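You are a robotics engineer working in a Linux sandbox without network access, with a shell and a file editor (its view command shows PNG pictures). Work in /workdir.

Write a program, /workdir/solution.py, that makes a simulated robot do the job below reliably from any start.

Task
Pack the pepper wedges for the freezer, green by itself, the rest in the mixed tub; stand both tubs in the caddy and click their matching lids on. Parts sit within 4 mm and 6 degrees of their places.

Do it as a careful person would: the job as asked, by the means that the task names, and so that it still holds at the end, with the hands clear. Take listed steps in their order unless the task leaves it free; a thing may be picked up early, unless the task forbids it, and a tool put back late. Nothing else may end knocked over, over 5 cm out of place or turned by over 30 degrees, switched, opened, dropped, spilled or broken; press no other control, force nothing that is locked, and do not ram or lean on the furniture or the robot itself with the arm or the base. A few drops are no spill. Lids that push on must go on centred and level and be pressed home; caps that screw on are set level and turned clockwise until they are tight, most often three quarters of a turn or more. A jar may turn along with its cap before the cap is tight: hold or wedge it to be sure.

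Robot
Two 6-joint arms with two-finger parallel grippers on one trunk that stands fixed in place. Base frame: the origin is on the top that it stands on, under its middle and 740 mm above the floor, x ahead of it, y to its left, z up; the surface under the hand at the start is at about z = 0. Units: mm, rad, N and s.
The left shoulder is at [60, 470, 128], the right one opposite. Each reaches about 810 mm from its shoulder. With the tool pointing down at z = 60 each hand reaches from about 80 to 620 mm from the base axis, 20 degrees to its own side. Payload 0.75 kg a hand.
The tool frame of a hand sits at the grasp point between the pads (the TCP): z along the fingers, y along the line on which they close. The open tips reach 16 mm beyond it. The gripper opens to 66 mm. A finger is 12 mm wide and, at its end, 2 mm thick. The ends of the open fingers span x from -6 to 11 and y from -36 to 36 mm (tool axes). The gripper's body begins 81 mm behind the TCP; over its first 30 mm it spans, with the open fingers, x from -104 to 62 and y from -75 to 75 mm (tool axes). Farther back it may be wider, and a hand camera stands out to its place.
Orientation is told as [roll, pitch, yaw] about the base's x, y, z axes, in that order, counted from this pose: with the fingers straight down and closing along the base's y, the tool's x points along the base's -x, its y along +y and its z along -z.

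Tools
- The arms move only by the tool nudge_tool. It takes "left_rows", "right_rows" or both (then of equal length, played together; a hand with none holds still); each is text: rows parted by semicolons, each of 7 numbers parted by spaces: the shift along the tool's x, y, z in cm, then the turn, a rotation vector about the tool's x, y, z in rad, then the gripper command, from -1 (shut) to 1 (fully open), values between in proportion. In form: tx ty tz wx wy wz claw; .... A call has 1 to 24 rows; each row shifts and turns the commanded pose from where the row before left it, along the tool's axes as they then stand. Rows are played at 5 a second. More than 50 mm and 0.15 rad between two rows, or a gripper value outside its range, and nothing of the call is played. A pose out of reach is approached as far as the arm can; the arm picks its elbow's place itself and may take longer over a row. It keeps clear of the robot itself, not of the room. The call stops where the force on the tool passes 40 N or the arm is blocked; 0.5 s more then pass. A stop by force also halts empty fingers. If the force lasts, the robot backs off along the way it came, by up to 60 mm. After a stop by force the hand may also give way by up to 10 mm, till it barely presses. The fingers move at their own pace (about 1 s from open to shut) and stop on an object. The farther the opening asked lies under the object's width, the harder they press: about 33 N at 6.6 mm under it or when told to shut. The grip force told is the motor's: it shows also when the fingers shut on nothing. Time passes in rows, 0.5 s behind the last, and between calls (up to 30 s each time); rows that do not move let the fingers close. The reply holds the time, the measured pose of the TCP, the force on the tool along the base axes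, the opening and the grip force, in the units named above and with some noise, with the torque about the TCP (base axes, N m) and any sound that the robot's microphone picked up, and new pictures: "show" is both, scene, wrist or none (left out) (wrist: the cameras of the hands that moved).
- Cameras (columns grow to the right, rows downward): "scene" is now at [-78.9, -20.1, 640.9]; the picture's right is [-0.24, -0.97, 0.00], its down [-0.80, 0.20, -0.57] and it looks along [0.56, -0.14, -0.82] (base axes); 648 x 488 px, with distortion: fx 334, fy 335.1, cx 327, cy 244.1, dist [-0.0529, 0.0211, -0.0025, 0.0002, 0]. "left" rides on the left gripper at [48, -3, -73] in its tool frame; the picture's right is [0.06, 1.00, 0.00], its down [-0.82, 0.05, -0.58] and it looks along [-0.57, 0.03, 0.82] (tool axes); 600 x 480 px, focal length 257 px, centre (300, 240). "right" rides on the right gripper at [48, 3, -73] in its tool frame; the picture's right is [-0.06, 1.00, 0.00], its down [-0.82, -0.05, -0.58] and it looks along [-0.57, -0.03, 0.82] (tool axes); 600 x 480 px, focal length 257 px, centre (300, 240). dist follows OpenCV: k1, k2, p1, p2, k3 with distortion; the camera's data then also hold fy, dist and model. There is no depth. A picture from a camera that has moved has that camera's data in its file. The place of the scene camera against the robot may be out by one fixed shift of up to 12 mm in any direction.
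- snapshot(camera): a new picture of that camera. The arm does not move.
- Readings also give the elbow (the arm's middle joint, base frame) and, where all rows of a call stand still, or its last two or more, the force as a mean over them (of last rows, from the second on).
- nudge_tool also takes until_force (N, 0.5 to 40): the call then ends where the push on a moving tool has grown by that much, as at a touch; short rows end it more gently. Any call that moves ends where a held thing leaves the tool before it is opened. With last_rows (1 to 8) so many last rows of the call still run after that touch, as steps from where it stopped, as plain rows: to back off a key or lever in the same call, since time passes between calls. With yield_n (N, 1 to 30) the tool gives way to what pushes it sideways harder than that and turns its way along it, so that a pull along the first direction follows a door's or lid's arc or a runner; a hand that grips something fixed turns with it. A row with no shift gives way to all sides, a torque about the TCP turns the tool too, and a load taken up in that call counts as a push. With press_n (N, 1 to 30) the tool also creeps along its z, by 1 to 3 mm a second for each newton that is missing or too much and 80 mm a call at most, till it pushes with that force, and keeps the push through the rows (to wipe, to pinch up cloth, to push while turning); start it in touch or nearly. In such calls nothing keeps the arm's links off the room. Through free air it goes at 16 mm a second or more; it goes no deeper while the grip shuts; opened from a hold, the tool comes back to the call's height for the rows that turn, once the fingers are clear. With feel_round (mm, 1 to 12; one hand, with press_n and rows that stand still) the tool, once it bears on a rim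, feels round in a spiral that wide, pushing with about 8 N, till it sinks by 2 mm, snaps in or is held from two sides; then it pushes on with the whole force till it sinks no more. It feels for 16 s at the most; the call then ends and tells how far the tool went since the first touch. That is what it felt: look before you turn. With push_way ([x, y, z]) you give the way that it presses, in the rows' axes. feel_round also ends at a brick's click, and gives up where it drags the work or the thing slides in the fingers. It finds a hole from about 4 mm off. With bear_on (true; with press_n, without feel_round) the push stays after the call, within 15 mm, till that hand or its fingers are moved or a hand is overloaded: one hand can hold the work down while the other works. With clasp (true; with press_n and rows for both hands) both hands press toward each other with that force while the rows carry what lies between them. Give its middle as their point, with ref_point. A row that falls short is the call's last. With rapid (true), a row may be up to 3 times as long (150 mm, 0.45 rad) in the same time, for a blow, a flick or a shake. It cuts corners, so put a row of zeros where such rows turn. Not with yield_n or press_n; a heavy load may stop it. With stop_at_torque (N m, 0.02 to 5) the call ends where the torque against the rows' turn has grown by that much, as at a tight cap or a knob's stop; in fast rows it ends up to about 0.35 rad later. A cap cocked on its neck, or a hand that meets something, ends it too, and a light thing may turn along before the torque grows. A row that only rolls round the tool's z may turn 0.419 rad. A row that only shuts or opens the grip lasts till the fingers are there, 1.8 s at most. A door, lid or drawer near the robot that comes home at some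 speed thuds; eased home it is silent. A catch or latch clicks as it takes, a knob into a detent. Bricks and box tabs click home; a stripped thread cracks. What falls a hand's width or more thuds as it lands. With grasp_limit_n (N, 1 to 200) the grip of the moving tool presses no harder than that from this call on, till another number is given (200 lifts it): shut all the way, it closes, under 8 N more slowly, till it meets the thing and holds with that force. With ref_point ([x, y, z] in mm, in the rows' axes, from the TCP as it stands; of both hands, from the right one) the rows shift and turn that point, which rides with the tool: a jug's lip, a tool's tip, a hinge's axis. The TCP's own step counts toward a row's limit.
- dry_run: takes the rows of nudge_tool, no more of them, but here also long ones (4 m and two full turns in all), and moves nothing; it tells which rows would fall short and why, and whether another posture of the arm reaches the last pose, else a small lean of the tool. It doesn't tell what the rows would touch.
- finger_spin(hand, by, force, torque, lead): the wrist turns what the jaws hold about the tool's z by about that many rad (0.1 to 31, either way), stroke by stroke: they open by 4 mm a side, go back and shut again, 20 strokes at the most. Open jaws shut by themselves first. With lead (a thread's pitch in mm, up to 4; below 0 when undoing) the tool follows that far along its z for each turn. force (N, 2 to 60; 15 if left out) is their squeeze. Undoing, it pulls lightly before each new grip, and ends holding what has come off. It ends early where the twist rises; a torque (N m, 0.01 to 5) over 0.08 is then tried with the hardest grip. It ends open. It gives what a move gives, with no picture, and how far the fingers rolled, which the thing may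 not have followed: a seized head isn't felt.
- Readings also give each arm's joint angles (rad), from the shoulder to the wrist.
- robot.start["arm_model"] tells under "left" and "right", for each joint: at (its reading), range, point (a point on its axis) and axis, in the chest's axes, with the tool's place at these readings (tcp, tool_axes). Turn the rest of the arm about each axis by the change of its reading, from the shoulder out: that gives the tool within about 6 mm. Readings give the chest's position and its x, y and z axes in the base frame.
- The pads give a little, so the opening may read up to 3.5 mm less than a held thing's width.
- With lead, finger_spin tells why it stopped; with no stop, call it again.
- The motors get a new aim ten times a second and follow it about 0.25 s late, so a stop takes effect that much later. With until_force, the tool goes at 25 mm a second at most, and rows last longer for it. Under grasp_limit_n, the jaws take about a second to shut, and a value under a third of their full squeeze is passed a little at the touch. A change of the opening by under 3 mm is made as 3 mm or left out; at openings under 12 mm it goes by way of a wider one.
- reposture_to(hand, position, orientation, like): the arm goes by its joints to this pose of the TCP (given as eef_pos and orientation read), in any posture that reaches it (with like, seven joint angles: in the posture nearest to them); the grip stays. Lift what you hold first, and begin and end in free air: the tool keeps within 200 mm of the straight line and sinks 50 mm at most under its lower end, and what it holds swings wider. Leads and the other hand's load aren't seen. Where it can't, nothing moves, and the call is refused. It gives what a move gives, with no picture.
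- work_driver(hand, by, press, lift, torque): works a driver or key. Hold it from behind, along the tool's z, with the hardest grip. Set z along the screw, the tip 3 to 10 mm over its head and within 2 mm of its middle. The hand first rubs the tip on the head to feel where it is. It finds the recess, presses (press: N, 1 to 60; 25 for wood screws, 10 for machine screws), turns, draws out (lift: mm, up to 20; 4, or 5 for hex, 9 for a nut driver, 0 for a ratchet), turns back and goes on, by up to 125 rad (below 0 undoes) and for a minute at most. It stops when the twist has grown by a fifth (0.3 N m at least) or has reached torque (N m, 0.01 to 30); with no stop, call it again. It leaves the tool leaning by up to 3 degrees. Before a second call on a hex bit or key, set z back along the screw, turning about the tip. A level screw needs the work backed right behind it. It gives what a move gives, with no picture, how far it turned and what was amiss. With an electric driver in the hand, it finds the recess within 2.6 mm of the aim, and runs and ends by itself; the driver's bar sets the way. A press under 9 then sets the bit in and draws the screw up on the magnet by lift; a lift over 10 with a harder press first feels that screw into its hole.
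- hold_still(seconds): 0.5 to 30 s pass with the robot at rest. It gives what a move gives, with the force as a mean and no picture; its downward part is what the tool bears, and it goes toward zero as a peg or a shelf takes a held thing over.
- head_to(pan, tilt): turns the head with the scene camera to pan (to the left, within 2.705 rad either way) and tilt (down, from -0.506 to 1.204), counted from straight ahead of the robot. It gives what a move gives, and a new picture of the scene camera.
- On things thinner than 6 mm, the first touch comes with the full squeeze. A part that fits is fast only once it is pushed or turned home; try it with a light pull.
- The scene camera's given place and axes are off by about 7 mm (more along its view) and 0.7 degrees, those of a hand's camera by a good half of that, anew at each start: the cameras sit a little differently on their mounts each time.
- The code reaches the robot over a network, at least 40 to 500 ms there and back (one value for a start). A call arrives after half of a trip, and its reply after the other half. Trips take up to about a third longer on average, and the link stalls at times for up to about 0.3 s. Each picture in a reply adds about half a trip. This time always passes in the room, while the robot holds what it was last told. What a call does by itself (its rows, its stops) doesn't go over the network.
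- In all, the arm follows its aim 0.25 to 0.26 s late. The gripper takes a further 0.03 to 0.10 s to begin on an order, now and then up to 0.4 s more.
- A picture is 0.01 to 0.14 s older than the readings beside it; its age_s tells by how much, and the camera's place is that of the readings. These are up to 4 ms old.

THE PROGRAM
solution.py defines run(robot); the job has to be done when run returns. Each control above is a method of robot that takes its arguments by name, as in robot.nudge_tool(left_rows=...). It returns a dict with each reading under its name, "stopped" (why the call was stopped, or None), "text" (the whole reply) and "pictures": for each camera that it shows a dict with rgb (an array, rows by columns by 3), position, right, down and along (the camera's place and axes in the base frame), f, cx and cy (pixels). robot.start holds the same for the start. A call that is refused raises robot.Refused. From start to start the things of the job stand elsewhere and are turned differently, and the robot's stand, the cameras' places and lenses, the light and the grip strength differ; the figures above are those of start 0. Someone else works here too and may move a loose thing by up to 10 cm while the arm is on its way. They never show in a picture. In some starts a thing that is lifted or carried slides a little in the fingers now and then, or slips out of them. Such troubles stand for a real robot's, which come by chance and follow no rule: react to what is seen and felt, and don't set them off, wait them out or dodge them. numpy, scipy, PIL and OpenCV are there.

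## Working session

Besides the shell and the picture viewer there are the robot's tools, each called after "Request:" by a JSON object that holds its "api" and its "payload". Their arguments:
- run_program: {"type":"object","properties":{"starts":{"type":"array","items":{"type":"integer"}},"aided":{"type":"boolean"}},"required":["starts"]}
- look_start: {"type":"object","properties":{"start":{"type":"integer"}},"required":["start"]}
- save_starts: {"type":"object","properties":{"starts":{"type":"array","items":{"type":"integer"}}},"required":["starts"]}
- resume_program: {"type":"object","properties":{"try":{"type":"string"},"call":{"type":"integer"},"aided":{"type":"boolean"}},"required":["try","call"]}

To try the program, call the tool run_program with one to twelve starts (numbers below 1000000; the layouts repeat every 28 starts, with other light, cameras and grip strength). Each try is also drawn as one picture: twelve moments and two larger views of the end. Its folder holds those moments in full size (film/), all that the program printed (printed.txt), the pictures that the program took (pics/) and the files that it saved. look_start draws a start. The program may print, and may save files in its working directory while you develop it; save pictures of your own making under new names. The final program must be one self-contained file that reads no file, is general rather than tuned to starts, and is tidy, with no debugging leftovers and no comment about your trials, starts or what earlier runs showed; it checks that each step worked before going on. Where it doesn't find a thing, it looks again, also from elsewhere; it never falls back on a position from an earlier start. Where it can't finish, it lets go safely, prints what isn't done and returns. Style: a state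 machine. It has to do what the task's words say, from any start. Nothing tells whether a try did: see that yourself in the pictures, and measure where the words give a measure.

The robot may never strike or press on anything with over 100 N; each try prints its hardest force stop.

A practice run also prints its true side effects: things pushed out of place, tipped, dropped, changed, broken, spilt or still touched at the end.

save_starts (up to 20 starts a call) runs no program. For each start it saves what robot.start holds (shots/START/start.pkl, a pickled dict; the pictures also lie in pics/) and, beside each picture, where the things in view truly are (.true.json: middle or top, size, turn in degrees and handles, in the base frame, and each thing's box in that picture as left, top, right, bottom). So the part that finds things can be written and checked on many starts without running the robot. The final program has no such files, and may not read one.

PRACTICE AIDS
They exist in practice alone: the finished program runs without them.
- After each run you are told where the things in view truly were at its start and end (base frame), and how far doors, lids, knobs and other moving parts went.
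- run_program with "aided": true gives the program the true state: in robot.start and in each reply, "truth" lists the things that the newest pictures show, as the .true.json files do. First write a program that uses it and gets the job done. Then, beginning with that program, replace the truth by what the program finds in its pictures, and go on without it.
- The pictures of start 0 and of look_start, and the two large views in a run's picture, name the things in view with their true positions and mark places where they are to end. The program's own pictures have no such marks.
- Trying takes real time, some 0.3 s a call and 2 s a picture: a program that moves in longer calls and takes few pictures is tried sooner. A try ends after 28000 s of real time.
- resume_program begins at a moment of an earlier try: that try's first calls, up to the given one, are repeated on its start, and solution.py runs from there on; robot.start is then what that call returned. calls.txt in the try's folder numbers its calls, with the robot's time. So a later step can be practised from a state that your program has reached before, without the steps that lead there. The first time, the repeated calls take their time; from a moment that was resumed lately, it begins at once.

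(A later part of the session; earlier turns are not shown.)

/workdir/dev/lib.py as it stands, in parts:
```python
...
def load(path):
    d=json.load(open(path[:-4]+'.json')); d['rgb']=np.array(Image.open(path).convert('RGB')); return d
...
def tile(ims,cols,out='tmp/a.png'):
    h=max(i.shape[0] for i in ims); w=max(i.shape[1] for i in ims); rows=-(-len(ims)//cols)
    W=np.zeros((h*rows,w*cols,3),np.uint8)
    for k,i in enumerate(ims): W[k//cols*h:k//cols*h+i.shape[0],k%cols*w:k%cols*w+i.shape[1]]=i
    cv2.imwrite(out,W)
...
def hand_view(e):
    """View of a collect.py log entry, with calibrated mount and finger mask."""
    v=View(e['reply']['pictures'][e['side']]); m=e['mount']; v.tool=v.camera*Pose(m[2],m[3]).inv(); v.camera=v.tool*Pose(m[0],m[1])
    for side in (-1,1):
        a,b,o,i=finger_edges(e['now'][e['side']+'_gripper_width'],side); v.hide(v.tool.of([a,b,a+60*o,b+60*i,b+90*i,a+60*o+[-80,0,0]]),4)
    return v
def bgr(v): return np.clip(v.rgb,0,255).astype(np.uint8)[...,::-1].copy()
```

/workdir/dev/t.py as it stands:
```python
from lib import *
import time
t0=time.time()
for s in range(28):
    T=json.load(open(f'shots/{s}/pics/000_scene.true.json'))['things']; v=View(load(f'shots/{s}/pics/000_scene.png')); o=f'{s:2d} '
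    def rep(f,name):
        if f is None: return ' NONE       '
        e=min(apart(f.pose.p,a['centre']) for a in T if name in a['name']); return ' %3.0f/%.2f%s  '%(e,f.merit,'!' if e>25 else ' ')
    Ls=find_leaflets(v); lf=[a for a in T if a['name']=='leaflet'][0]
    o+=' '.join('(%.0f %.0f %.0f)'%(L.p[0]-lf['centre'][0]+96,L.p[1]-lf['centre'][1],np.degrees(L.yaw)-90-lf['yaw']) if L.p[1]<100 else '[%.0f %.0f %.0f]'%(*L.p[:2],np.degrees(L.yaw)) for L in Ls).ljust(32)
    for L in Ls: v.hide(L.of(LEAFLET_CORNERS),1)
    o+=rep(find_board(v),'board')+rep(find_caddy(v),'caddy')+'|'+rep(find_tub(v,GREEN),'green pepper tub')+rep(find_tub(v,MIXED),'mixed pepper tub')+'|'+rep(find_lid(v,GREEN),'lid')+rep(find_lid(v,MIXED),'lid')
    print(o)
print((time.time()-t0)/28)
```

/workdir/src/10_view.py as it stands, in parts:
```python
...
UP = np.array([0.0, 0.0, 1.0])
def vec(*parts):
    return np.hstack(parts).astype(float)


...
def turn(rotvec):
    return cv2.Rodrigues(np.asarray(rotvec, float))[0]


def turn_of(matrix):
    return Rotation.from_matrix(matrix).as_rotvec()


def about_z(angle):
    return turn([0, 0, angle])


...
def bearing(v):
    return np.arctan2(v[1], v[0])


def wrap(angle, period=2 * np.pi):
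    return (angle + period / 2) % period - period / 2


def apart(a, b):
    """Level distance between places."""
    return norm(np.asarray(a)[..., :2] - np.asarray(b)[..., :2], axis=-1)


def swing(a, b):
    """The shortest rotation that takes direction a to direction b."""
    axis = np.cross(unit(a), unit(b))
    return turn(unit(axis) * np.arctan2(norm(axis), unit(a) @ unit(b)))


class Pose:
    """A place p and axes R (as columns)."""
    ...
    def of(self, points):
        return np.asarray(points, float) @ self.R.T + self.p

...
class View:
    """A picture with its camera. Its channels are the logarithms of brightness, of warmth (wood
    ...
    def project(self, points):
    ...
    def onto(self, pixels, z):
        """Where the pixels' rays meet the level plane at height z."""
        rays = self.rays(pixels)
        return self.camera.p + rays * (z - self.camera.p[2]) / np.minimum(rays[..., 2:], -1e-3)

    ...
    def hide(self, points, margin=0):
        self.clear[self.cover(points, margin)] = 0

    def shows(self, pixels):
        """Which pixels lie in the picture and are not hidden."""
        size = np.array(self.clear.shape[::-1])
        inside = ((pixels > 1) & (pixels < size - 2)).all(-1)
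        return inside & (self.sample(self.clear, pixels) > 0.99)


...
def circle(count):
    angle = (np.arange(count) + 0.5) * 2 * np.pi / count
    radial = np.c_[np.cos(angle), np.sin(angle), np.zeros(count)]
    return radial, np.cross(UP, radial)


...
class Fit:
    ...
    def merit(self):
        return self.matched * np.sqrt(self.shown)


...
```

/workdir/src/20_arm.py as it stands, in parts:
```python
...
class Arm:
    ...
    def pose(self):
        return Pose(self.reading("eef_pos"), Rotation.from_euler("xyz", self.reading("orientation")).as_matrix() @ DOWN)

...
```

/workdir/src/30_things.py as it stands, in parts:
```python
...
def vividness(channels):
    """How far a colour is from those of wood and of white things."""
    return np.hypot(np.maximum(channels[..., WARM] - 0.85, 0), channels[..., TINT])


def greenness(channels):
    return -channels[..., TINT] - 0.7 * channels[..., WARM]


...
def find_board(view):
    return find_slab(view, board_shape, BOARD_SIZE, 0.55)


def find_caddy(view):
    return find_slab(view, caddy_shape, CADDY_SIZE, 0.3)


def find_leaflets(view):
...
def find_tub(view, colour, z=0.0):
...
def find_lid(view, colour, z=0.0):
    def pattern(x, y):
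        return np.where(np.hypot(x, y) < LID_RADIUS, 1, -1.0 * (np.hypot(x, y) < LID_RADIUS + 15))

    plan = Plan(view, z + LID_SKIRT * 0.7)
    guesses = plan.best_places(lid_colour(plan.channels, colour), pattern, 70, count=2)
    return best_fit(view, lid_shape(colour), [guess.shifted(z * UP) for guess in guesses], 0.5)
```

```bash
cd /workdir; sed -i "s/lf=\[a for a in T if a\['name'\]=='leaflet'\]\[0\]/lf=([a for a in T if a['name']=='leaflet']+[dict(centre=[96,0],yaw=-90)])[0]/" dev/t.py; cp dev/t.py dev/t_scene.py; python3 dev/t.py
```

```text
 0 (10 -35 -1)                        5/0.99      3/0.78   |   5/0.66      7/0.71   |  11/1.00      7/1.00   
 1 (-8 -1 -1) [484 531 -0]            5/0.96      4/0.58   |   6/0.66      8/0.65   | NONE          6/1.00   
 2 (-16 4 -1)                         1/0.95      7/0.66   |   8/0.57     10/0.57   |  12/0.51     11/0.96   
 3 (22 -8 -0)                        15/0.95     14/0.71   |  14/0.68     15/0.75   |  19/1.00     13/1.00   
 4 (541 -128 -0)                     14/0.91     12/0.64   |  12/0.67     13/0.72   |  18/0.92     12/1.00   
 5 (560 -167 1)                      21/0.91     17/0.64   |  19/0.62     20/0.56   |  22/0.88     17/1.00   
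 6 (-3 9 -1) [503 534 -1]             8/0.96      2/0.71   |   4/0.63      0/0.78   |   5/0.53     10/0.61   
 7 (550 -201 0) [545 482 0]          11/0.69     14/0.60   |  21/0.53     20/0.54   |  26/1.00!    22/1.00   
 8 (3 -36 0)                          4/0.94      3/0.61   |   3/0.66      1/0.64   |   6/0.89      5/0.97   
 9 (534 -179 -2) [543 495 0]          4/0.97      3/0.70   |   6/0.72     10/0.70   |  11/0.86      9/0.94   
10 (8 -14 -1)                         7/0.89     10/0.60   |  12/0.64     15/0.65   |  20/1.00     16/1.00   
11 (4 -7 0)                           3/0.87      5/0.73   |   3/0.64      4/0.62   |   9/1.00      7/1.00   
12 (-5 3 1) [475 469 1]               4/0.92      4/0.66   |   9/0.70      9/0.51   |  10/0.61      9/1.00   
13 (9 44 -0) [484 524 -1]             8/0.97      6/0.67   |   7/0.59      8/0.67   |  14/1.00     10/0.99   
14 (-5 18 1) [477 392 1]             11/0.87     10/0.68   |  11/0.70     12/0.78   |  12/0.61     11/1.00   
15 (28 -68 1) [502 475 1]            21/0.70     24/0.58   |  27/0.56!    38/0.66!  |  51/0.93!    36/0.92!  
16 (-6 1 0)                           4/0.91      2/0.67   |   2/0.59      3/0.69   | NONE          5/0.82   
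17 (529 -174 -0)                     12/0.89     10/0.65   |  11/0.62     12/0.62   |  16/0.56      9/1.00   
18 (545 -177 0) [547 544 -0]         10/0.88      9/0.73   |   7/0.73      9/0.71   |  10/0.75      7/1.00   
19 (8 69 -0)                          8/0.98      5/0.71   |   5/0.63      5/0.66   |   5/0.57      3/1.00   
20 [489 548 1] (18 7 1)              10/0.86      8/0.66   |  14/0.65     16/0.57   |  26/1.00!    19/0.99   
21 [553 542 -0] (538 -91 -1)         14/0.88     11/0.66   |  13/0.71     12/0.73   |  12/0.53      9/0.81   
22 (-2 12 -1)                         6/0.90      6/0.72   |   7/0.64      6/0.65   |   6/0.62      7/0.71   
23 (6 27 -1)                          3/0.89      3/0.71   |   3/0.58      4/0.51   |   8/0.81      4/0.93   
24 (480 -147 1) [505 538 -0]         12/0.95     10/0.69   |  11/0.66     16/0.60   |  20/1.00     14/0.99   
25 (537 -143 0) [550 544 -1]          4/0.94      1/0.64   |   4/0.69      6/0.73   |   8/0.73      5/1.00   
26 (15 -11 -0)                        7/0.92      5/0.68   |   7/0.58     11/0.66   |  22/1.00     12/1.00   
27 (534 -155 -2)                     16/0.85     14/0.65   |  19/0.69     19/0.61   |  21/0.55     18/0.89   
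0.9149414556367057
```

```bash
cd /workdir; cat > src/40_wedges.py <<'E'

# ----------------------------------------------------------------------------- wedges

WEDGE_RADIUS, WEDGE_WALL, WEDGE_HALF_ARC, WEDGE_LENGTH, WEDGE_HEIGHT = 17.4, 6.0, 1.35, 26.4, 15.0


def wedge_arc(radius, count):
    """Points across a wedge. Its x runs from foot to foot, its y along it, and its z to its crown."""
    angle = np.linspace(-WEDGE_HALF_ARC, WEDGE_HALF_ARC, count)
    return np.c_[radius * np.sin(angle), 0 * angle, radius * np.cos(angle) - WEDGE_RADIUS + WEDGE_HEIGHT / 2]


def wedge_postures():
    """Ways to lie, each with a cost for how unusual it is: on its feet, on end, on its back, or leaning."""
    ways = [(0, 0, 0.0), (90, 0, 0.05), (180, 0, 0.3)]
    ways += [(tip, 0, 0.2) for tip in (15, 25, 35, 45, 55, 65, 75)] + [(0, roll, 0.2) for roll in (10, 20, 30, 45)]
    ways += [(tip, roll, 0.3) for tip in (15, 30, 45, 60) for roll in (-30, -15, 15, 30)]
    yaws = [about_z(yaw) for yaw in np.radians(np.arange(0, 360, 4))]
    axes = [yaw @ Rotation.from_euler("xy", [tip, roll], degrees=True).as_matrix() for tip, roll, _ in ways for yaw in yaws]
    return np.array(axes), np.repeat([cost for _, _, cost in ways], len(yaws))


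WEDGE_CORNERS = np.vstack([np.vstack([wedge_arc(WEDGE_RADIUS, 13), wedge_arc(WEDGE_RADIUS - WEDGE_WALL, 2)]) + [0, end * WEDGE_LENGTH / 2, 0]
                           for end in (-1, 1)])
POSTURE_AXES, POSTURE_COSTS = wedge_postures()


class Wedge:
    """A patch of pepper in a picture: its pixels, its colour and about where it lies."""

    def __init__(self, view, pixels, z):
        self.pixels, self.p = pixels, view.onto(pixels.mean(0), z)
        channels = view.channels[pixels[:, 1], pixels[:, 0]]
        self.colour = GREEN if np.median(greenness(channels)) > 0.1 else MIXED
        self.vividness = np.percentile(vividness(channels), 80)
        self.sight = Pose(view.camera.p, swing(UP, self.p - view.camera.p))
        self.distance = norm(self.p - view.camera.p)
        rays = view.rays(cv2.convexHull(pixels)[:, 0]) @ self.sight.R
        self.outline = (self.distance * rays[:, :2] / rays[:, 2:]).astype(np.float32)
        self.across = 2 * cv2.minEnclosingCircle(self.outline)[1]
        self.area = cv2.contourArea(self.outline)
        self.whole = view.shows(pixels[:, None] + [[-2, -2], [-2, 2], [2, -2], [2, 2]]).mean() > 0.995
        self.pose, self.misfit = None, np.inf

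    def fit(self):
        """Finds the pose whose outline is most like the patch's."""
        directions = circle(32)[0][:, :2]
        seen = (self.outline @ directions.T).max(0)
        corners = WEDGE_CORNERS @ POSTURE_AXES.transpose(0, 2, 1) @ self.sight.R
        drawn = ((corners[..., :2] / (1 + corners[..., 2:] / self.distance)) @ directions.T).max(1)
        shifts = (seen - drawn) @ directions / (len(directions) / 2)
        rest = seen - drawn - shifts @ directions.T
        growth = np.clip((rest * drawn).sum(1) / (drawn * drawn).sum(1), -0.1, 0.1)
        misfit = np.sqrt(np.mean((rest - growth[:, None] * drawn) ** 2, 1))
        best = np.argmin(misfit + POSTURE_COSTS + 30 * growth ** 2)
        self.p = self.sight.of(vec(shifts[best], self.distance) / (1 + 0.6 * growth[best]))
        self.pose, self.misfit = Pose(self.p, POSTURE_AXES[best]), misfit[best]
        return self


def find_wedges(view, z=12.0):
    """The patches of a wedge's size and colour. Patches of several wedges that touch are split."""
    vivid = ((vividness(view.channels) > 0.55) & (view.clear > 0) & (view.rgb.max(-1) > 16)).astype(np.uint8)
    count, labels, boxes, _ = cv2.connectedComponentsWithStats(cv2.morphologyEx(vivid, cv2.MORPH_OPEN, np.ones((2, 2)), anchor=(0, 0)))
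    found = []
    for label in np.flatnonzero(boxes[1:, cv2.CC_STAT_AREA] >= 12) + 1:
        pixels = np.argwhere(labels == label)[:, ::-1].astype(np.int32)
        parts = [Wedge(view, pixels, z)]
        if parts[0].across > 92:
            continue
        if parts[0].across > 53 and parts[0].area > 700:
            hue = greenness(view.channels[pixels[:, 1], pixels[:, 0]]) > 0.1
            features = np.c_[pixels, hue * np.ptp(pixels, axis=0).max() / 2].astype(np.float32)
            groups = 2 if parts[0].area < 2000 else 3
            which = cv2.kmeans(features, groups, None, (cv2.TERM_CRITERIA_MAX_ITER, 20, 0), 3, cv2.KMEANS_PP_CENTERS)[1][:, 0]
            parts = [Wedge(view, pixels[which == k], z) for k in range(groups)]
        found += [part for part in parts if part.area > 150 and part.vividness > 0.7
                  and (TABLE[0] < part.p[:2]).all() and (part.p[:2] < TABLE[1]).all()]
    return found
E
python3 - <<'E'
s=open('/workdir/src/40_wedges.py').read()
s=s.replace("""    count, labels, boxes, _ = cv2.connectedComponentsWithStats(cv2.morphologyEx(vivid, cv2.MORPH_OPEN, np.ones((2, 2)), anchor=(0, 0)))
""","""    _, labels, boxes, _ = cv2.connectedComponentsWithStats(cv2.medianBlur(vivid, 3))
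""")
open('/workdir/src/40_wedges.py','w').write(s)
E
cat > dev/t.py <<'E'
from lib import *
for s in (19,26):
    L=pickle.load(open(f'runs/010_start{s}/log.pkl','rb'))
    for e in L[1:]:
        t,z=e['extra']; v=hand_view(e)
        if e['tag']!='wedge': continue
        W=find_wedges(v); w=min(W,key=lambda w:apart(w.p,t['centre'])); p0=w.p; w.fit(); R=w.pose.R
        print(s,e['side'][0],z,len(W),t['name'][:6],w.colour,t['tilt'],t['foot_top_z'],w.p-t['centre'],'mis %.2f'%w.misfit,'growth %.3f'%((norm(p0-v.camera.p)/norm(w.p-v.camera.p)-1)/.6),'tip %.0f roll %.0f'%(np.degrees(np.arcsin(abs(R[2,1]))),np.degrees(np.arcsin(abs(R[2,0])))),'up %.1f'%R[2,2],'dyaw %.0f'%np.degrees(wrap(bearing(R[:,0])-np.radians(t['yaw']),np.pi)),w.whole)
for s in range(28):
    T=json.load(open(f'shots/{s}/pics/000_scene.true.json'))['things']; v=View(load(f'shots/{s}/pics/000_scene.png'))
    Ls=find_leaflets(v)
    for L in Ls: v.hide(L.of(LEAFLET_CORNERS),1)
    W=find_wedges(v); TW=[a for a in T if 'wedge' in a['name']]
    print(s,'missed',[a['centre'] for a in TW if not any(apart(w.p,a['centre'])<32 and (w.colour==GREEN)==('green' in a['name']) for w in W)],'false',[(w.p[:2].round().tolist(),int(w.area)) for w in W if min(apart(w.p,a['centre']) for a in TW)>32 and not (w.p[0]>480 and w.p[1]>280)])
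E
python3 dev/t.py
```

```text
19 l 105 5 green  green 90 [0.0, 15.0] [-4.7  -5.11 -4.87] mis 1.01 growth -0.101 tip 0 roll 30 up 0.9 dyaw 1 True
19 l 60 4 green  green 90 [0.0, 15.0] [-4.28 -3.95 -1.46] mis 1.11 growth -0.101 tip 0 roll 30 up 0.9 dyaw 1 True
19 l 105 12 red pe mixed 90 [10.0, 25.0] [  0.38 -11.45 -14.81] mis 0.62 growth -0.093 tip 0 roll 0 up 1.0 dyaw 0 True
19 l 60 4 red pe mixed 90 [10.0, 25.0] [ -0.63 -10.03  -9.76] mis 0.61 growth -0.065 tip 0 roll 0 up 1.0 dyaw 0 True
19 l 105 14 orange mixed 90 [10.0, 25.0] [ -1.11 -11.95 -14.46] mis 0.84 growth -0.093 tip 0 roll 0 up 1.0 dyaw 4 True
19 l 60 3 orange mixed 90 [10.0, 25.0] [ -1.81 -10.8   -8.79] mis 0.85 growth -0.061 tip 0 roll 0 up 1.0 dyaw 4 True
19 l 105 7 yellow mixed 90 [0.0, 15.0] [-1.51 -4.94 -5.83] mis 0.58 growth -0.100 tip 0 roll 0 up 1.0 dyaw 3 True
19 l 60 5 yellow mixed 90 [0.0, 15.0] [-1.41 -4.12 -2.56] mis 0.53 growth -0.100 tip 0 roll 0 up 1.0 dyaw 3 True
19 r 105 6 green  green 90 [-1.0, 24.0] [ 4.46  4.4  -8.71] mis 0.98 growth -0.100 tip 0 roll 0 up 1.0 dyaw -1 True
19 r 60 4 green  green 90 [-1.0, 24.0] [ 4.33  4.71 -5.38] mis 0.91 growth -0.100 tip 0 roll 0 up 1.0 dyaw -1 True
19 r 105 6 green  green 149 [-5.0, 27.0] [ 3.09  1.87 -8.27] mis 0.65 growth -0.091 tip 65 roll 0 up 0.4 dyaw 5 True
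19 r 60 4 green  green 149 [-5.0, 27.0] [ 3.32  2.59 -5.46] mis 0.63 growth -0.093 tip 65 roll 0 up 0.4 dyaw 5 True
26 l 105 19 green  green 90 [10.0, 25.0] [ 2.18 -1.83 -7.66] mis 0.66 growth -0.026 tip 0 roll 45 up 0.7 dyaw 87 True
26 l 60 6 green  green 90 [10.0, 25.0] [ 3.35 -1.61 -5.84] mis 0.82 growth -0.016 tip 0 roll 45 up 0.7 dyaw 87 True
26 l 105 12 green  green 90 [0.0, 15.0] [-1.56 -1.1  -1.7 ] mis 0.73 growth -0.070 tip 0 roll 45 up 0.7 dyaw 85 True
26 l 60 6 green  green 90 [0.0, 15.0] [ 1.02 -0.62 -0.42] mis 0.68 growth -0.084 tip 0 roll 45 up 0.7 dyaw 89 True
26 l 105 13 red pe mixed 1 [10.0, 36.0] [  5.04  -9.68 -20.92] mis 3.08 growth -0.100 tip 75 roll 0 up 0.3 dyaw -34 True
26 l 60 4 red pe mixed 1 [10.0, 36.0] [  7.12 -12.8  -17.61] mis 2.49 growth -0.100 tip 65 roll 0 up 0.4 dyaw -42 True
26 l 105 4 yellow mixed 90 [0.0, 15.0] [-3.06 -0.42 -5.87] mis 0.58 growth -0.099 tip 25 roll 0 up 0.9 dyaw 0 True
26 l 60 2 yellow mixed 90 [0.0, 15.0] [-1.37  0.78 -2.87] mis 0.50 growth -0.100 tip 15 roll 0 up 1.0 dyaw 0 True
26 r 105 4 green  green 90 [10.0, 25.0] [ 12.11   7.11 -15.62] mis 0.99 growth -0.100 tip 0 roll 0 up 1.0 dyaw 1 True
26 r 60 4 green  green 90 [10.0, 25.0] [  6.04   8.54 -12.01] mis 0.94 growth -0.101 tip 0 roll 0 up 1.0 dyaw 1 True
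26 r 105 6 orange mixed 148 [-5.0, 27.0] [10.26  3.01 -8.99] mis 0.80 growth -0.100 tip 55 roll 0 up 0.6 dyaw -3 True
26 r 60 3 orange mixed 148 [-5.0, 27.0] [ 5.74  5.21 -5.75] mis 0.76 growth -0.100 tip 45 roll 0 up 0.7 dyaw 1 True
0 missed [] false [([596.0, 92.0], 306)]
1 missed [] false []
2 missed [] false []
3 missed [[286.0, 115.0, 23.0]] false []
4 missed [] false []
5 missed [[465.0, 83.0, 18.0]] false []
6 missed [[325.0, 144.0, 23.0], [401.0, 68.0, 23.0], [362.0, 229.0, 8.0]] false []
7 missed [[451.0, 115.0, 18.0]] false []
8 missed [] false []
9 missed [] false []
10 missed [] false []
11 missed [] false []
12 missed [] false []
13 missed [] false [([544.0, -327.0], 724)]
14 missed [] false []
15 missed [] false []
16 missed [[280.0, 183.0, 13.0], [525.0, 174.0, 8.0]] false []
17 missed [] false []
18 missed [[523.0, 190.0, 8.0]] false [([570.0, -419.0], 1336), ([573.0, -462.0], 1418), ([617.0, -453.0], 1320)]
19 missed [] false [([530.0, -342.0], 555), ([555.0, -332.0], 690), ([510.0, -317.0], 646)]
20 missed [] false []
21 missed [[474.0, 90.0, 23.0], [486.0, 130.0, 18.0]] false []
22 missed [] false []
23 missed [] false [([571.0, -368.0], 183)]
24 missed [] false []
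25 missed [] false []
26 missed [[202.0, 163.0, 23.0]] false []
27 missed [] false []
```

```bash
cd /workdir; cat > dev/t2.py <<'E'
from lib import *
ims=[]
for s in (19,26):
    L=pickle.load(open(f'runs/010_start{s}/log.pkl','rb'))
    for e in L[1:]:
        t,z=e['extra']; v=hand_view(e)
        if e['tag']=='lid':
            f=max([f for f in(find_lid(v,GREEN),find_lid(v,MIXED)) if f],key=lambda f:-apart(f.pose.p,t['centre'])); print('lid',f.pose.p-t['centre']+[0,0,13],np.degrees(turn_of(f.pose.R)),f.merit)
        if e['tag']=='caddy': f=find_caddy(v); print('caddy',f.pose.p-t['centre']+[0,0,11],np.degrees(f.pose.lean),f.merit)
        if e['tag']=='tub': f=find_tub(v,t['name'][:5]); print('tub',f.pose.p-t['centre']+[0,0,27],np.degrees(turn_of(f.pose.R)),f.merit)
        if e['tag']!='wedge' or z!=60: continue
        f=find_board(v)
        if f: print('  board z',f.pose.p[2].round(1),np.degrees(f.pose.lean).round(1),f.merit.round(2))
        W=find_wedges(v); w=min(W,key=lambda w:apart(w.p,t['centre'])); w.fit()
        c=np.round(w.pixels.mean(0)).astype(int)-55; im=bgr(v)[c[1]:c[1]+110,c[0]:c[0]+110]; im=(255*(cv2.resize(im,None,fx=3,fy=3,interpolation=cv2.INTER_CUBIC)/255)**.6).astype(np.uint8)
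        m=np.zeros(v.clear.shape,np.uint8); m[w.pixels[:,1],w.pixels[:,0]]=1; m=cv2.resize(m[c[1]:c[1]+110,c[0]:c[0]+110],None,fx=3,fy=3,interpolation=0)
        cv2.drawContours(im,cv2.findContours(m,0,1)[0],-1,(255,0,0),1)
        for p in v.project(w.pose.of(WEDGE_CORNERS)): cv2.circle(im,tuple(((p-c+.5)*3).astype(int)),2,(255,255,255),-1)
        ims.append(im)
tile(ims,6)
E
python3 dev/t2.py
```

```text
  board z -2.1 1.0 0.69
  board z 1.6 1.8 0.59
  board z 2.9 0.7 0.58
  board z -1.2 0.7 0.74
caddy [ 0.57 -0.93  2.61] 0.5132775096913762 0.591720590567248
tub [0.85 0.39 0.25] [ 1.46 -0.26 -0.02] 0.6881291380291805
tub [-3.37  1.83  0.1 ] [1.36 1.23 0.  ] 0.668151406289727
lid [-4.6  -1.17 -2.44] [-0.14  0.45  0.  ] 0.9930312739844155
lid [-0.93 -1.28 -2.08] [0.31 1.1  0.  ] 0.9014978717104176
  board z -2.5 0.8 0.6
  board z -11.1 5.2 0.75
caddy [15.27 -0.92  0.96] 5.155548791250541 0.6108351343479643
tub [17.8   1.91  0.81] [-0.53 -3.07  0.07] 0.5581586893058663
tub [11.06 -8.34 -0.68] [-2.62 -3.33 -0.01] 0.6380470910726374
lid [-2.43 -9.49 -4.32] [-5.15 -0.5  -0.  ] 0.9789450103725609
lid [  1.3  -13.21  -2.02] [-3.7   0.59  0.01] 0.9575337670456744
```

View /workdir/tmp/a.png

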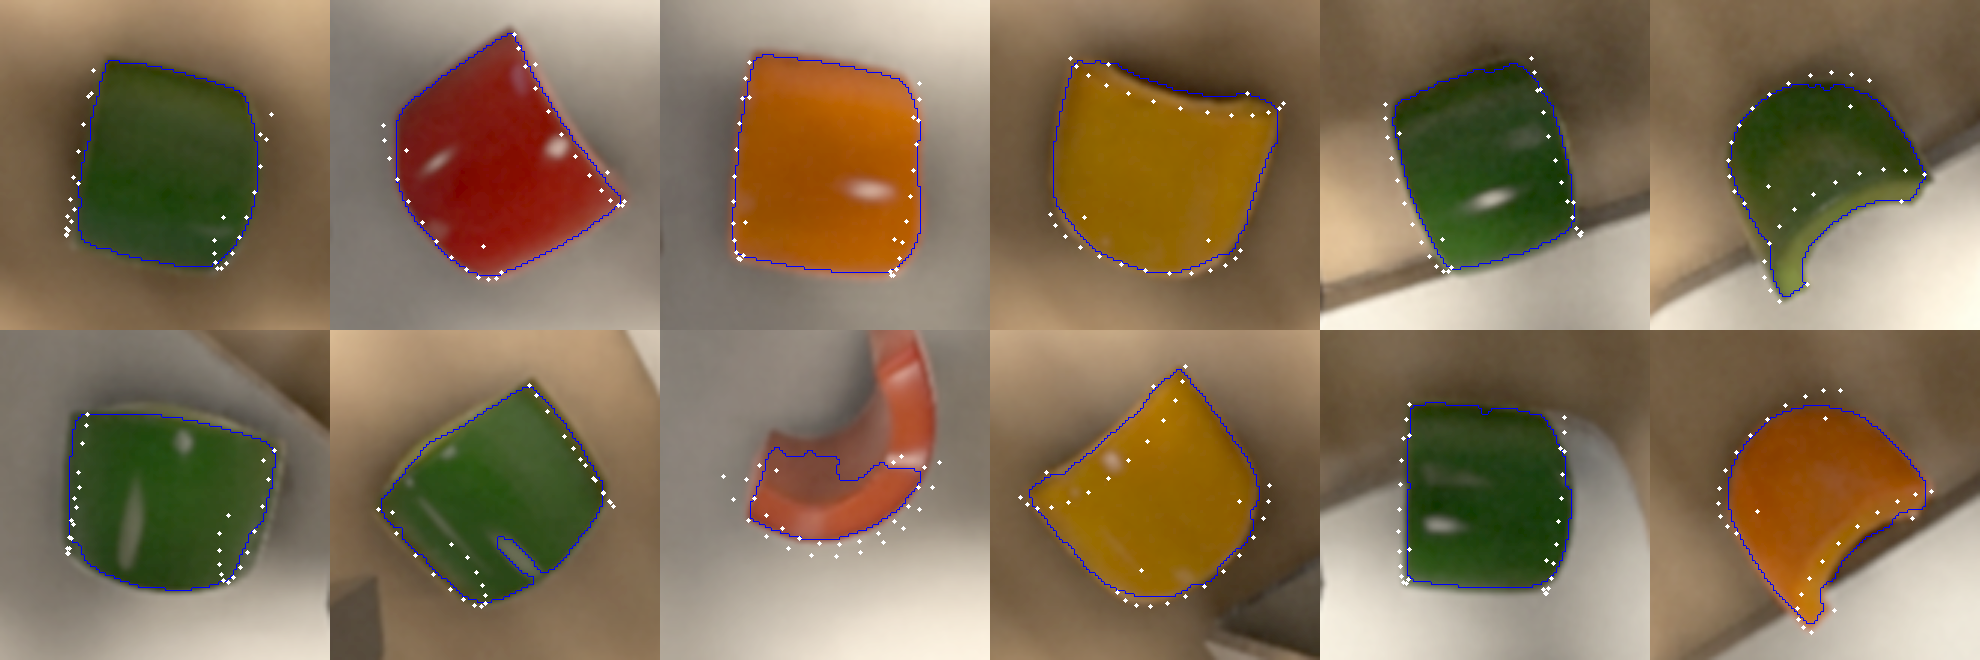

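```bash
cd /workdir; python3 - <<'E'
s=open('/workdir/src/40_wedges.py').read()
s=s.replace("""    vivid = ((vividness(view.channels) > 0.55) & (view.clear > 0) & (view.rgb.max(-1) > 16)).astype(np.uint8)
    _, labels, boxes, _ = cv2.connectedComponentsWithStats(cv2.medianBlur(vivid, 3))
""","""    vivid = (vividness(view.channels) > 0.33 + 5 / (view.rgb.max(-1) + 1)) & (view.clear > 0)
    vivid = cv2.morphologyEx(cv2.medianBlur(vivid.astype(np.uint8), 3), cv2.MORPH_CLOSE, np.ones((3, 3)))
    _, labels, boxes, _ = cv2.connectedComponentsWithStats(vivid)
""")
open('/workdir/src/40_wedges.py','w').write(s)
E
cat > dev/geo_wedge.py <<'E'
from lib import *
from scipy.optimize import least_squares
def model(g):
    R0,R1,Rm,arc,L,wall,shear=g; P=[]
    for y,R in((-L/2,R0),(0,Rm),(L/2,R1)):
        for r,n in((R,13),(R-wall,2)):
            a=np.linspace(-arc,arc,n); P.append(np.c_[r*np.sin(a),0*a+y,r*np.cos(a)-9.9+shear*y])
    return np.vstack(P)
D=circle(32)[0][:,:2]; obs=[]
for s in (19,26):
    for e in pickle.load(open(f'runs/010_start{s}/log.pkl','rb'))[1:]:
        t,z=e['extra']
        if e['tag']!='wedge': continue
        v=hand_view(e); W=find_wedges(v,t['centre'][2]); w=min(W,key=lambda w:apart(w.p,t['centre'])); obs.append((w,t,v,z))
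def res1(x,P,w,R0,flat):
    c=P@(turn(x[3:]/50)@R0).T@w.sight.R+vec(x[:2],x[2]); dr=((c[:,:2]/(1+c[:,2:]/w.distance))@D.T).max(0)
    return np.r_[dr-(w.outline@D.T).max(0),x[2]/4,x[3:5]*(.3 if flat else .03)]
g=np.array([17.4,15.5,17,1.35,26,6,0]); X=[]
for w,t,v,z in obs:
    flat=t['foot_top_z'][1]-t['foot_top_z'][0]<17; st=t['tilt']<5
    c=[(0,0)] if flat else [(90,0),(-90,0)] if st else [(0,20),(0,-20)] if t['tilt']<100 else [(59,0),(-59,0)]
    best=min(((least_squares(res1,np.zeros(6),args=(model(g),w,R,flat or st)),R) for a in c for k in(0,np.pi) for R in [about_z(np.radians(t['yaw'])+k)@Rotation.from_euler('xy',a,degrees=True).as_matrix()]),key=lambda r:r[0].cost)
    X.append([best[0].x,best[1],flat or st])
def res(x): P=model(x[:7]); return np.concatenate([res1(x[7+6*k:13+6*k],P,o[0],X[k][1],X[k][2]) for k,o in enumerate(obs)]+[[(x[5]-6)*.5]])
r=least_squares(res,np.r_[g,np.concatenate([a[0] for a in X])],max_nfev=30); g=r.x[:7]; print(np.round(g,3).tolist(),np.sqrt(np.mean(r.fun**2)),np.ptp(model(g),axis=0),model(g).min(0))
print(r.x[7:].reshape(-1,6)[:,2]); print(np.sqrt((r.fun[:-1].reshape(len(obs),-1)[:,:32]**2).mean(1)))
ims=[]
for k,(w,t,v,z) in enumerate(obs):
    if z!=60: continue
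    x=r.x[7+6*k:13+6*k]; pose=Pose(w.sight.of(vec(x[:2],x[2]+w.distance)),turn(x[3:]/50)@X[k][1])
    c=np.round(w.pixels.mean(0)).astype(int)-55; im=bgr(v)[c[1]:c[1]+110,c[0]:c[0]+110]; im=(255*(cv2.resize(im,None,fx=2.5,fy=2.5,interpolation=cv2.INTER_CUBIC)/255)**.6).astype(np.uint8)
    m=np.zeros(v.clear.shape,np.uint8); m[w.pixels[:,1],w.pixels[:,0]]=1; m=cv2.resize(m[c[1]:c[1]+110,c[0]:c[0]+110],None,fx=2.5,fy=2.5,interpolation=0)
    cv2.drawContours(im,cv2.findContours(m,0,1)[0],-1,(255,0,0),1)
    for p in v.project(pose.of(model(g))): cv2.circle(im,tuple(((p-c+.5)*2.5).astype(int)),2,(255,255,255),-1)
    ims.append(im)
tile(ims,6)
E
python3 dev/geo_wedge.py
```

```text
[15.179, 14.109, 16.633, 1.508, 23.768, 6.044, 0.004] 0.5144995113577107 [33.2  23.77 16.11] [-16.6  -11.88  -9.38]
[ 2.3   1.49 -2.34 -3.24 -2.17 -3.23 -7.83 -7.39  0.73  0.63 -2.88 -3.03  8.25  7.94  7.72  5.89  2.17  0.07 -6.52 -5.65  5.15  4.64 -2.83 -3.22]
[0.47 0.56 0.37 0.33 0.63 0.65 0.45 0.41 0.42 0.33 0.5  0.44 0.48 0.54 0.6  0.65 0.21 0.26 0.49 0.41 0.54 0.6  0.36 0.36]
```

View /workdir/tmp/a.png

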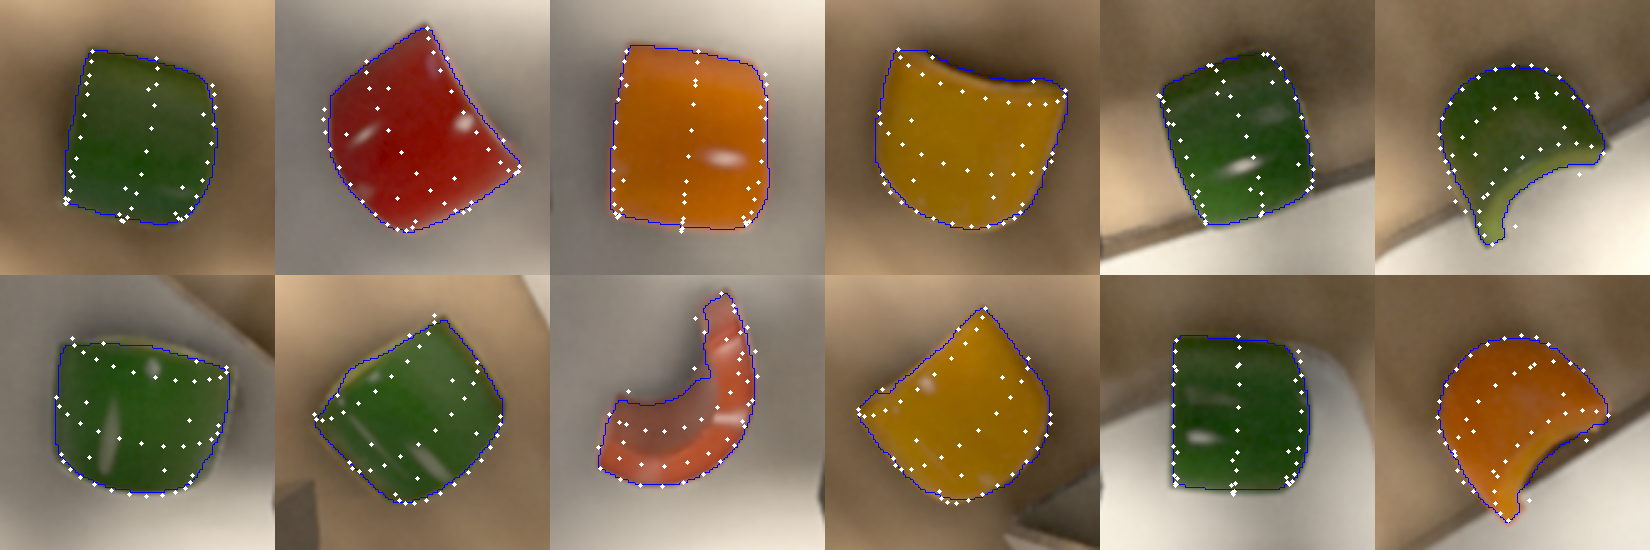

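```bash
cd /workdir; cat > dev/geo_wedge.py <<'E'
from lib import *
from scipy.optimize import least_squares
def model(g):
    P=[]; L=g[0]
    for y,a,b in zip(np.array([-.5,0,.33,.5])*L,g[1:5],g[5:9]):
        t=np.linspace(-1.45,1.45,11); P.append(np.c_[a*np.sin(t),0*t+y,(b+7.5+g[9])*np.cos(t)-7.5-g[9]])
    return np.vstack(P)
D=circle(32)[0][:,:2]; obs=[]
for s in (19,26):
    for e in pickle.load(open(f'runs/010_start{s}/log.pkl','rb'))[1:]:
        t,z=e['extra']
        if e['tag']!='wedge': continue
        v=hand_view(e); W=find_wedges(v,t['centre'][2]); w=min(W,key=lambda w:apart(w.p,t['centre'])); w.seen=(w.outline@D.T).max(0); obs.append((w,t,v,z))
def res1(x,P,w,R0,flat,off):
    c=P@(turn(x[3:]/50)@R0).T@w.sight.R+vec(x[:2],x[2]); dr=((c[:,:2]/(1+c[:,2:]/w.distance))@D.T).max(0)
    return np.r_[dr-w.seen-off[int(w.colour==GREEN)]*w.distance/150,x[2]/4,x[3:5]*(.3 if flat else .03)]
g0=np.array([26,17,16.5,15.5,13.5,7.5,7.5,6.5,5,1,0,.6]); g=g0.copy()
for it in range(2):
  X=[]
  for w,t,v,z in obs:
    flat=t['foot_top_z'][1]-t['foot_top_z'][0]<17; st=t['tilt']<5
    c=[(0,0)] if flat else [(90,0),(-90,0)] if st else [(0,20),(0,-20)] if t['tilt']<100 else [(59,0),(-59,0)]
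    best=min(((least_squares(res1,np.zeros(6),args=(model(g),w,R,flat or st,g[10:])),R) for a in c for k in(0,np.pi) for R in [about_z(np.radians(t['yaw'])+k)@Rotation.from_euler('xy',a,degrees=True).as_matrix()]),key=lambda r:r[0].cost)
    X.append([best[0].x,best[1],flat or st])
  N=len(g)
  def res(x): P=model(x[:N]); return np.concatenate([res1(x[N+6*k:N+6+6*k],P,o[0],X[k][1],X[k][2],x[10:12]) for k,o in enumerate(obs)]+[(x[:N]-g0)*.7])
  r=least_squares(res,np.r_[g,np.concatenate([a[0] for a in X])],max_nfev=20); g=r.x[:N]; print(np.round(g,2).tolist(),np.sqrt(np.mean(r.fun**2)),np.ptp(model(g),axis=0),model(g).min(0))
print(r.x[N:].reshape(-1,6)[:,2]); print(np.sqrt((r.fun[:-N].reshape(len(obs),-1)[:,:32]**2).mean(1)))
E
python3 dev/geo_wedge.py
```

```text
[24.13, 15.21, 16.38, 15.59, 11.95, 7.38, 6.42, 6.63, 5.94, 0.94, -0.61, 0.32] 0.40957605872105507 [32.53 24.13 14.08] [-16.27 -12.06  -6.7 ]
[24.42, 15.29, 16.44, 15.58, 11.22, 5.11, 6.44, 7.0, 6.76, -0.03, -0.48, 0.35] 0.3672041693305918 [32.64 24.42 12.96] [-16.32 -12.21  -5.95]
[-1.68 -1.08  2.   -0.22  1.42 -1.46 -2.63 -3.59 -3.08 -1.83 -2.86 -3.02  3.61  7.23  2.21  1.88  3.22 -0.79 -1.26 -1.86  1.14  1.74  3.77  1.56]
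[0.3  0.36 0.2  0.23 0.43 0.37 0.27 0.27 0.26 0.25 0.35 0.31 0.41 0.56 0.44 0.44 0.17 0.21 0.37 0.34 0.29 0.28 0.35 0.33]
```

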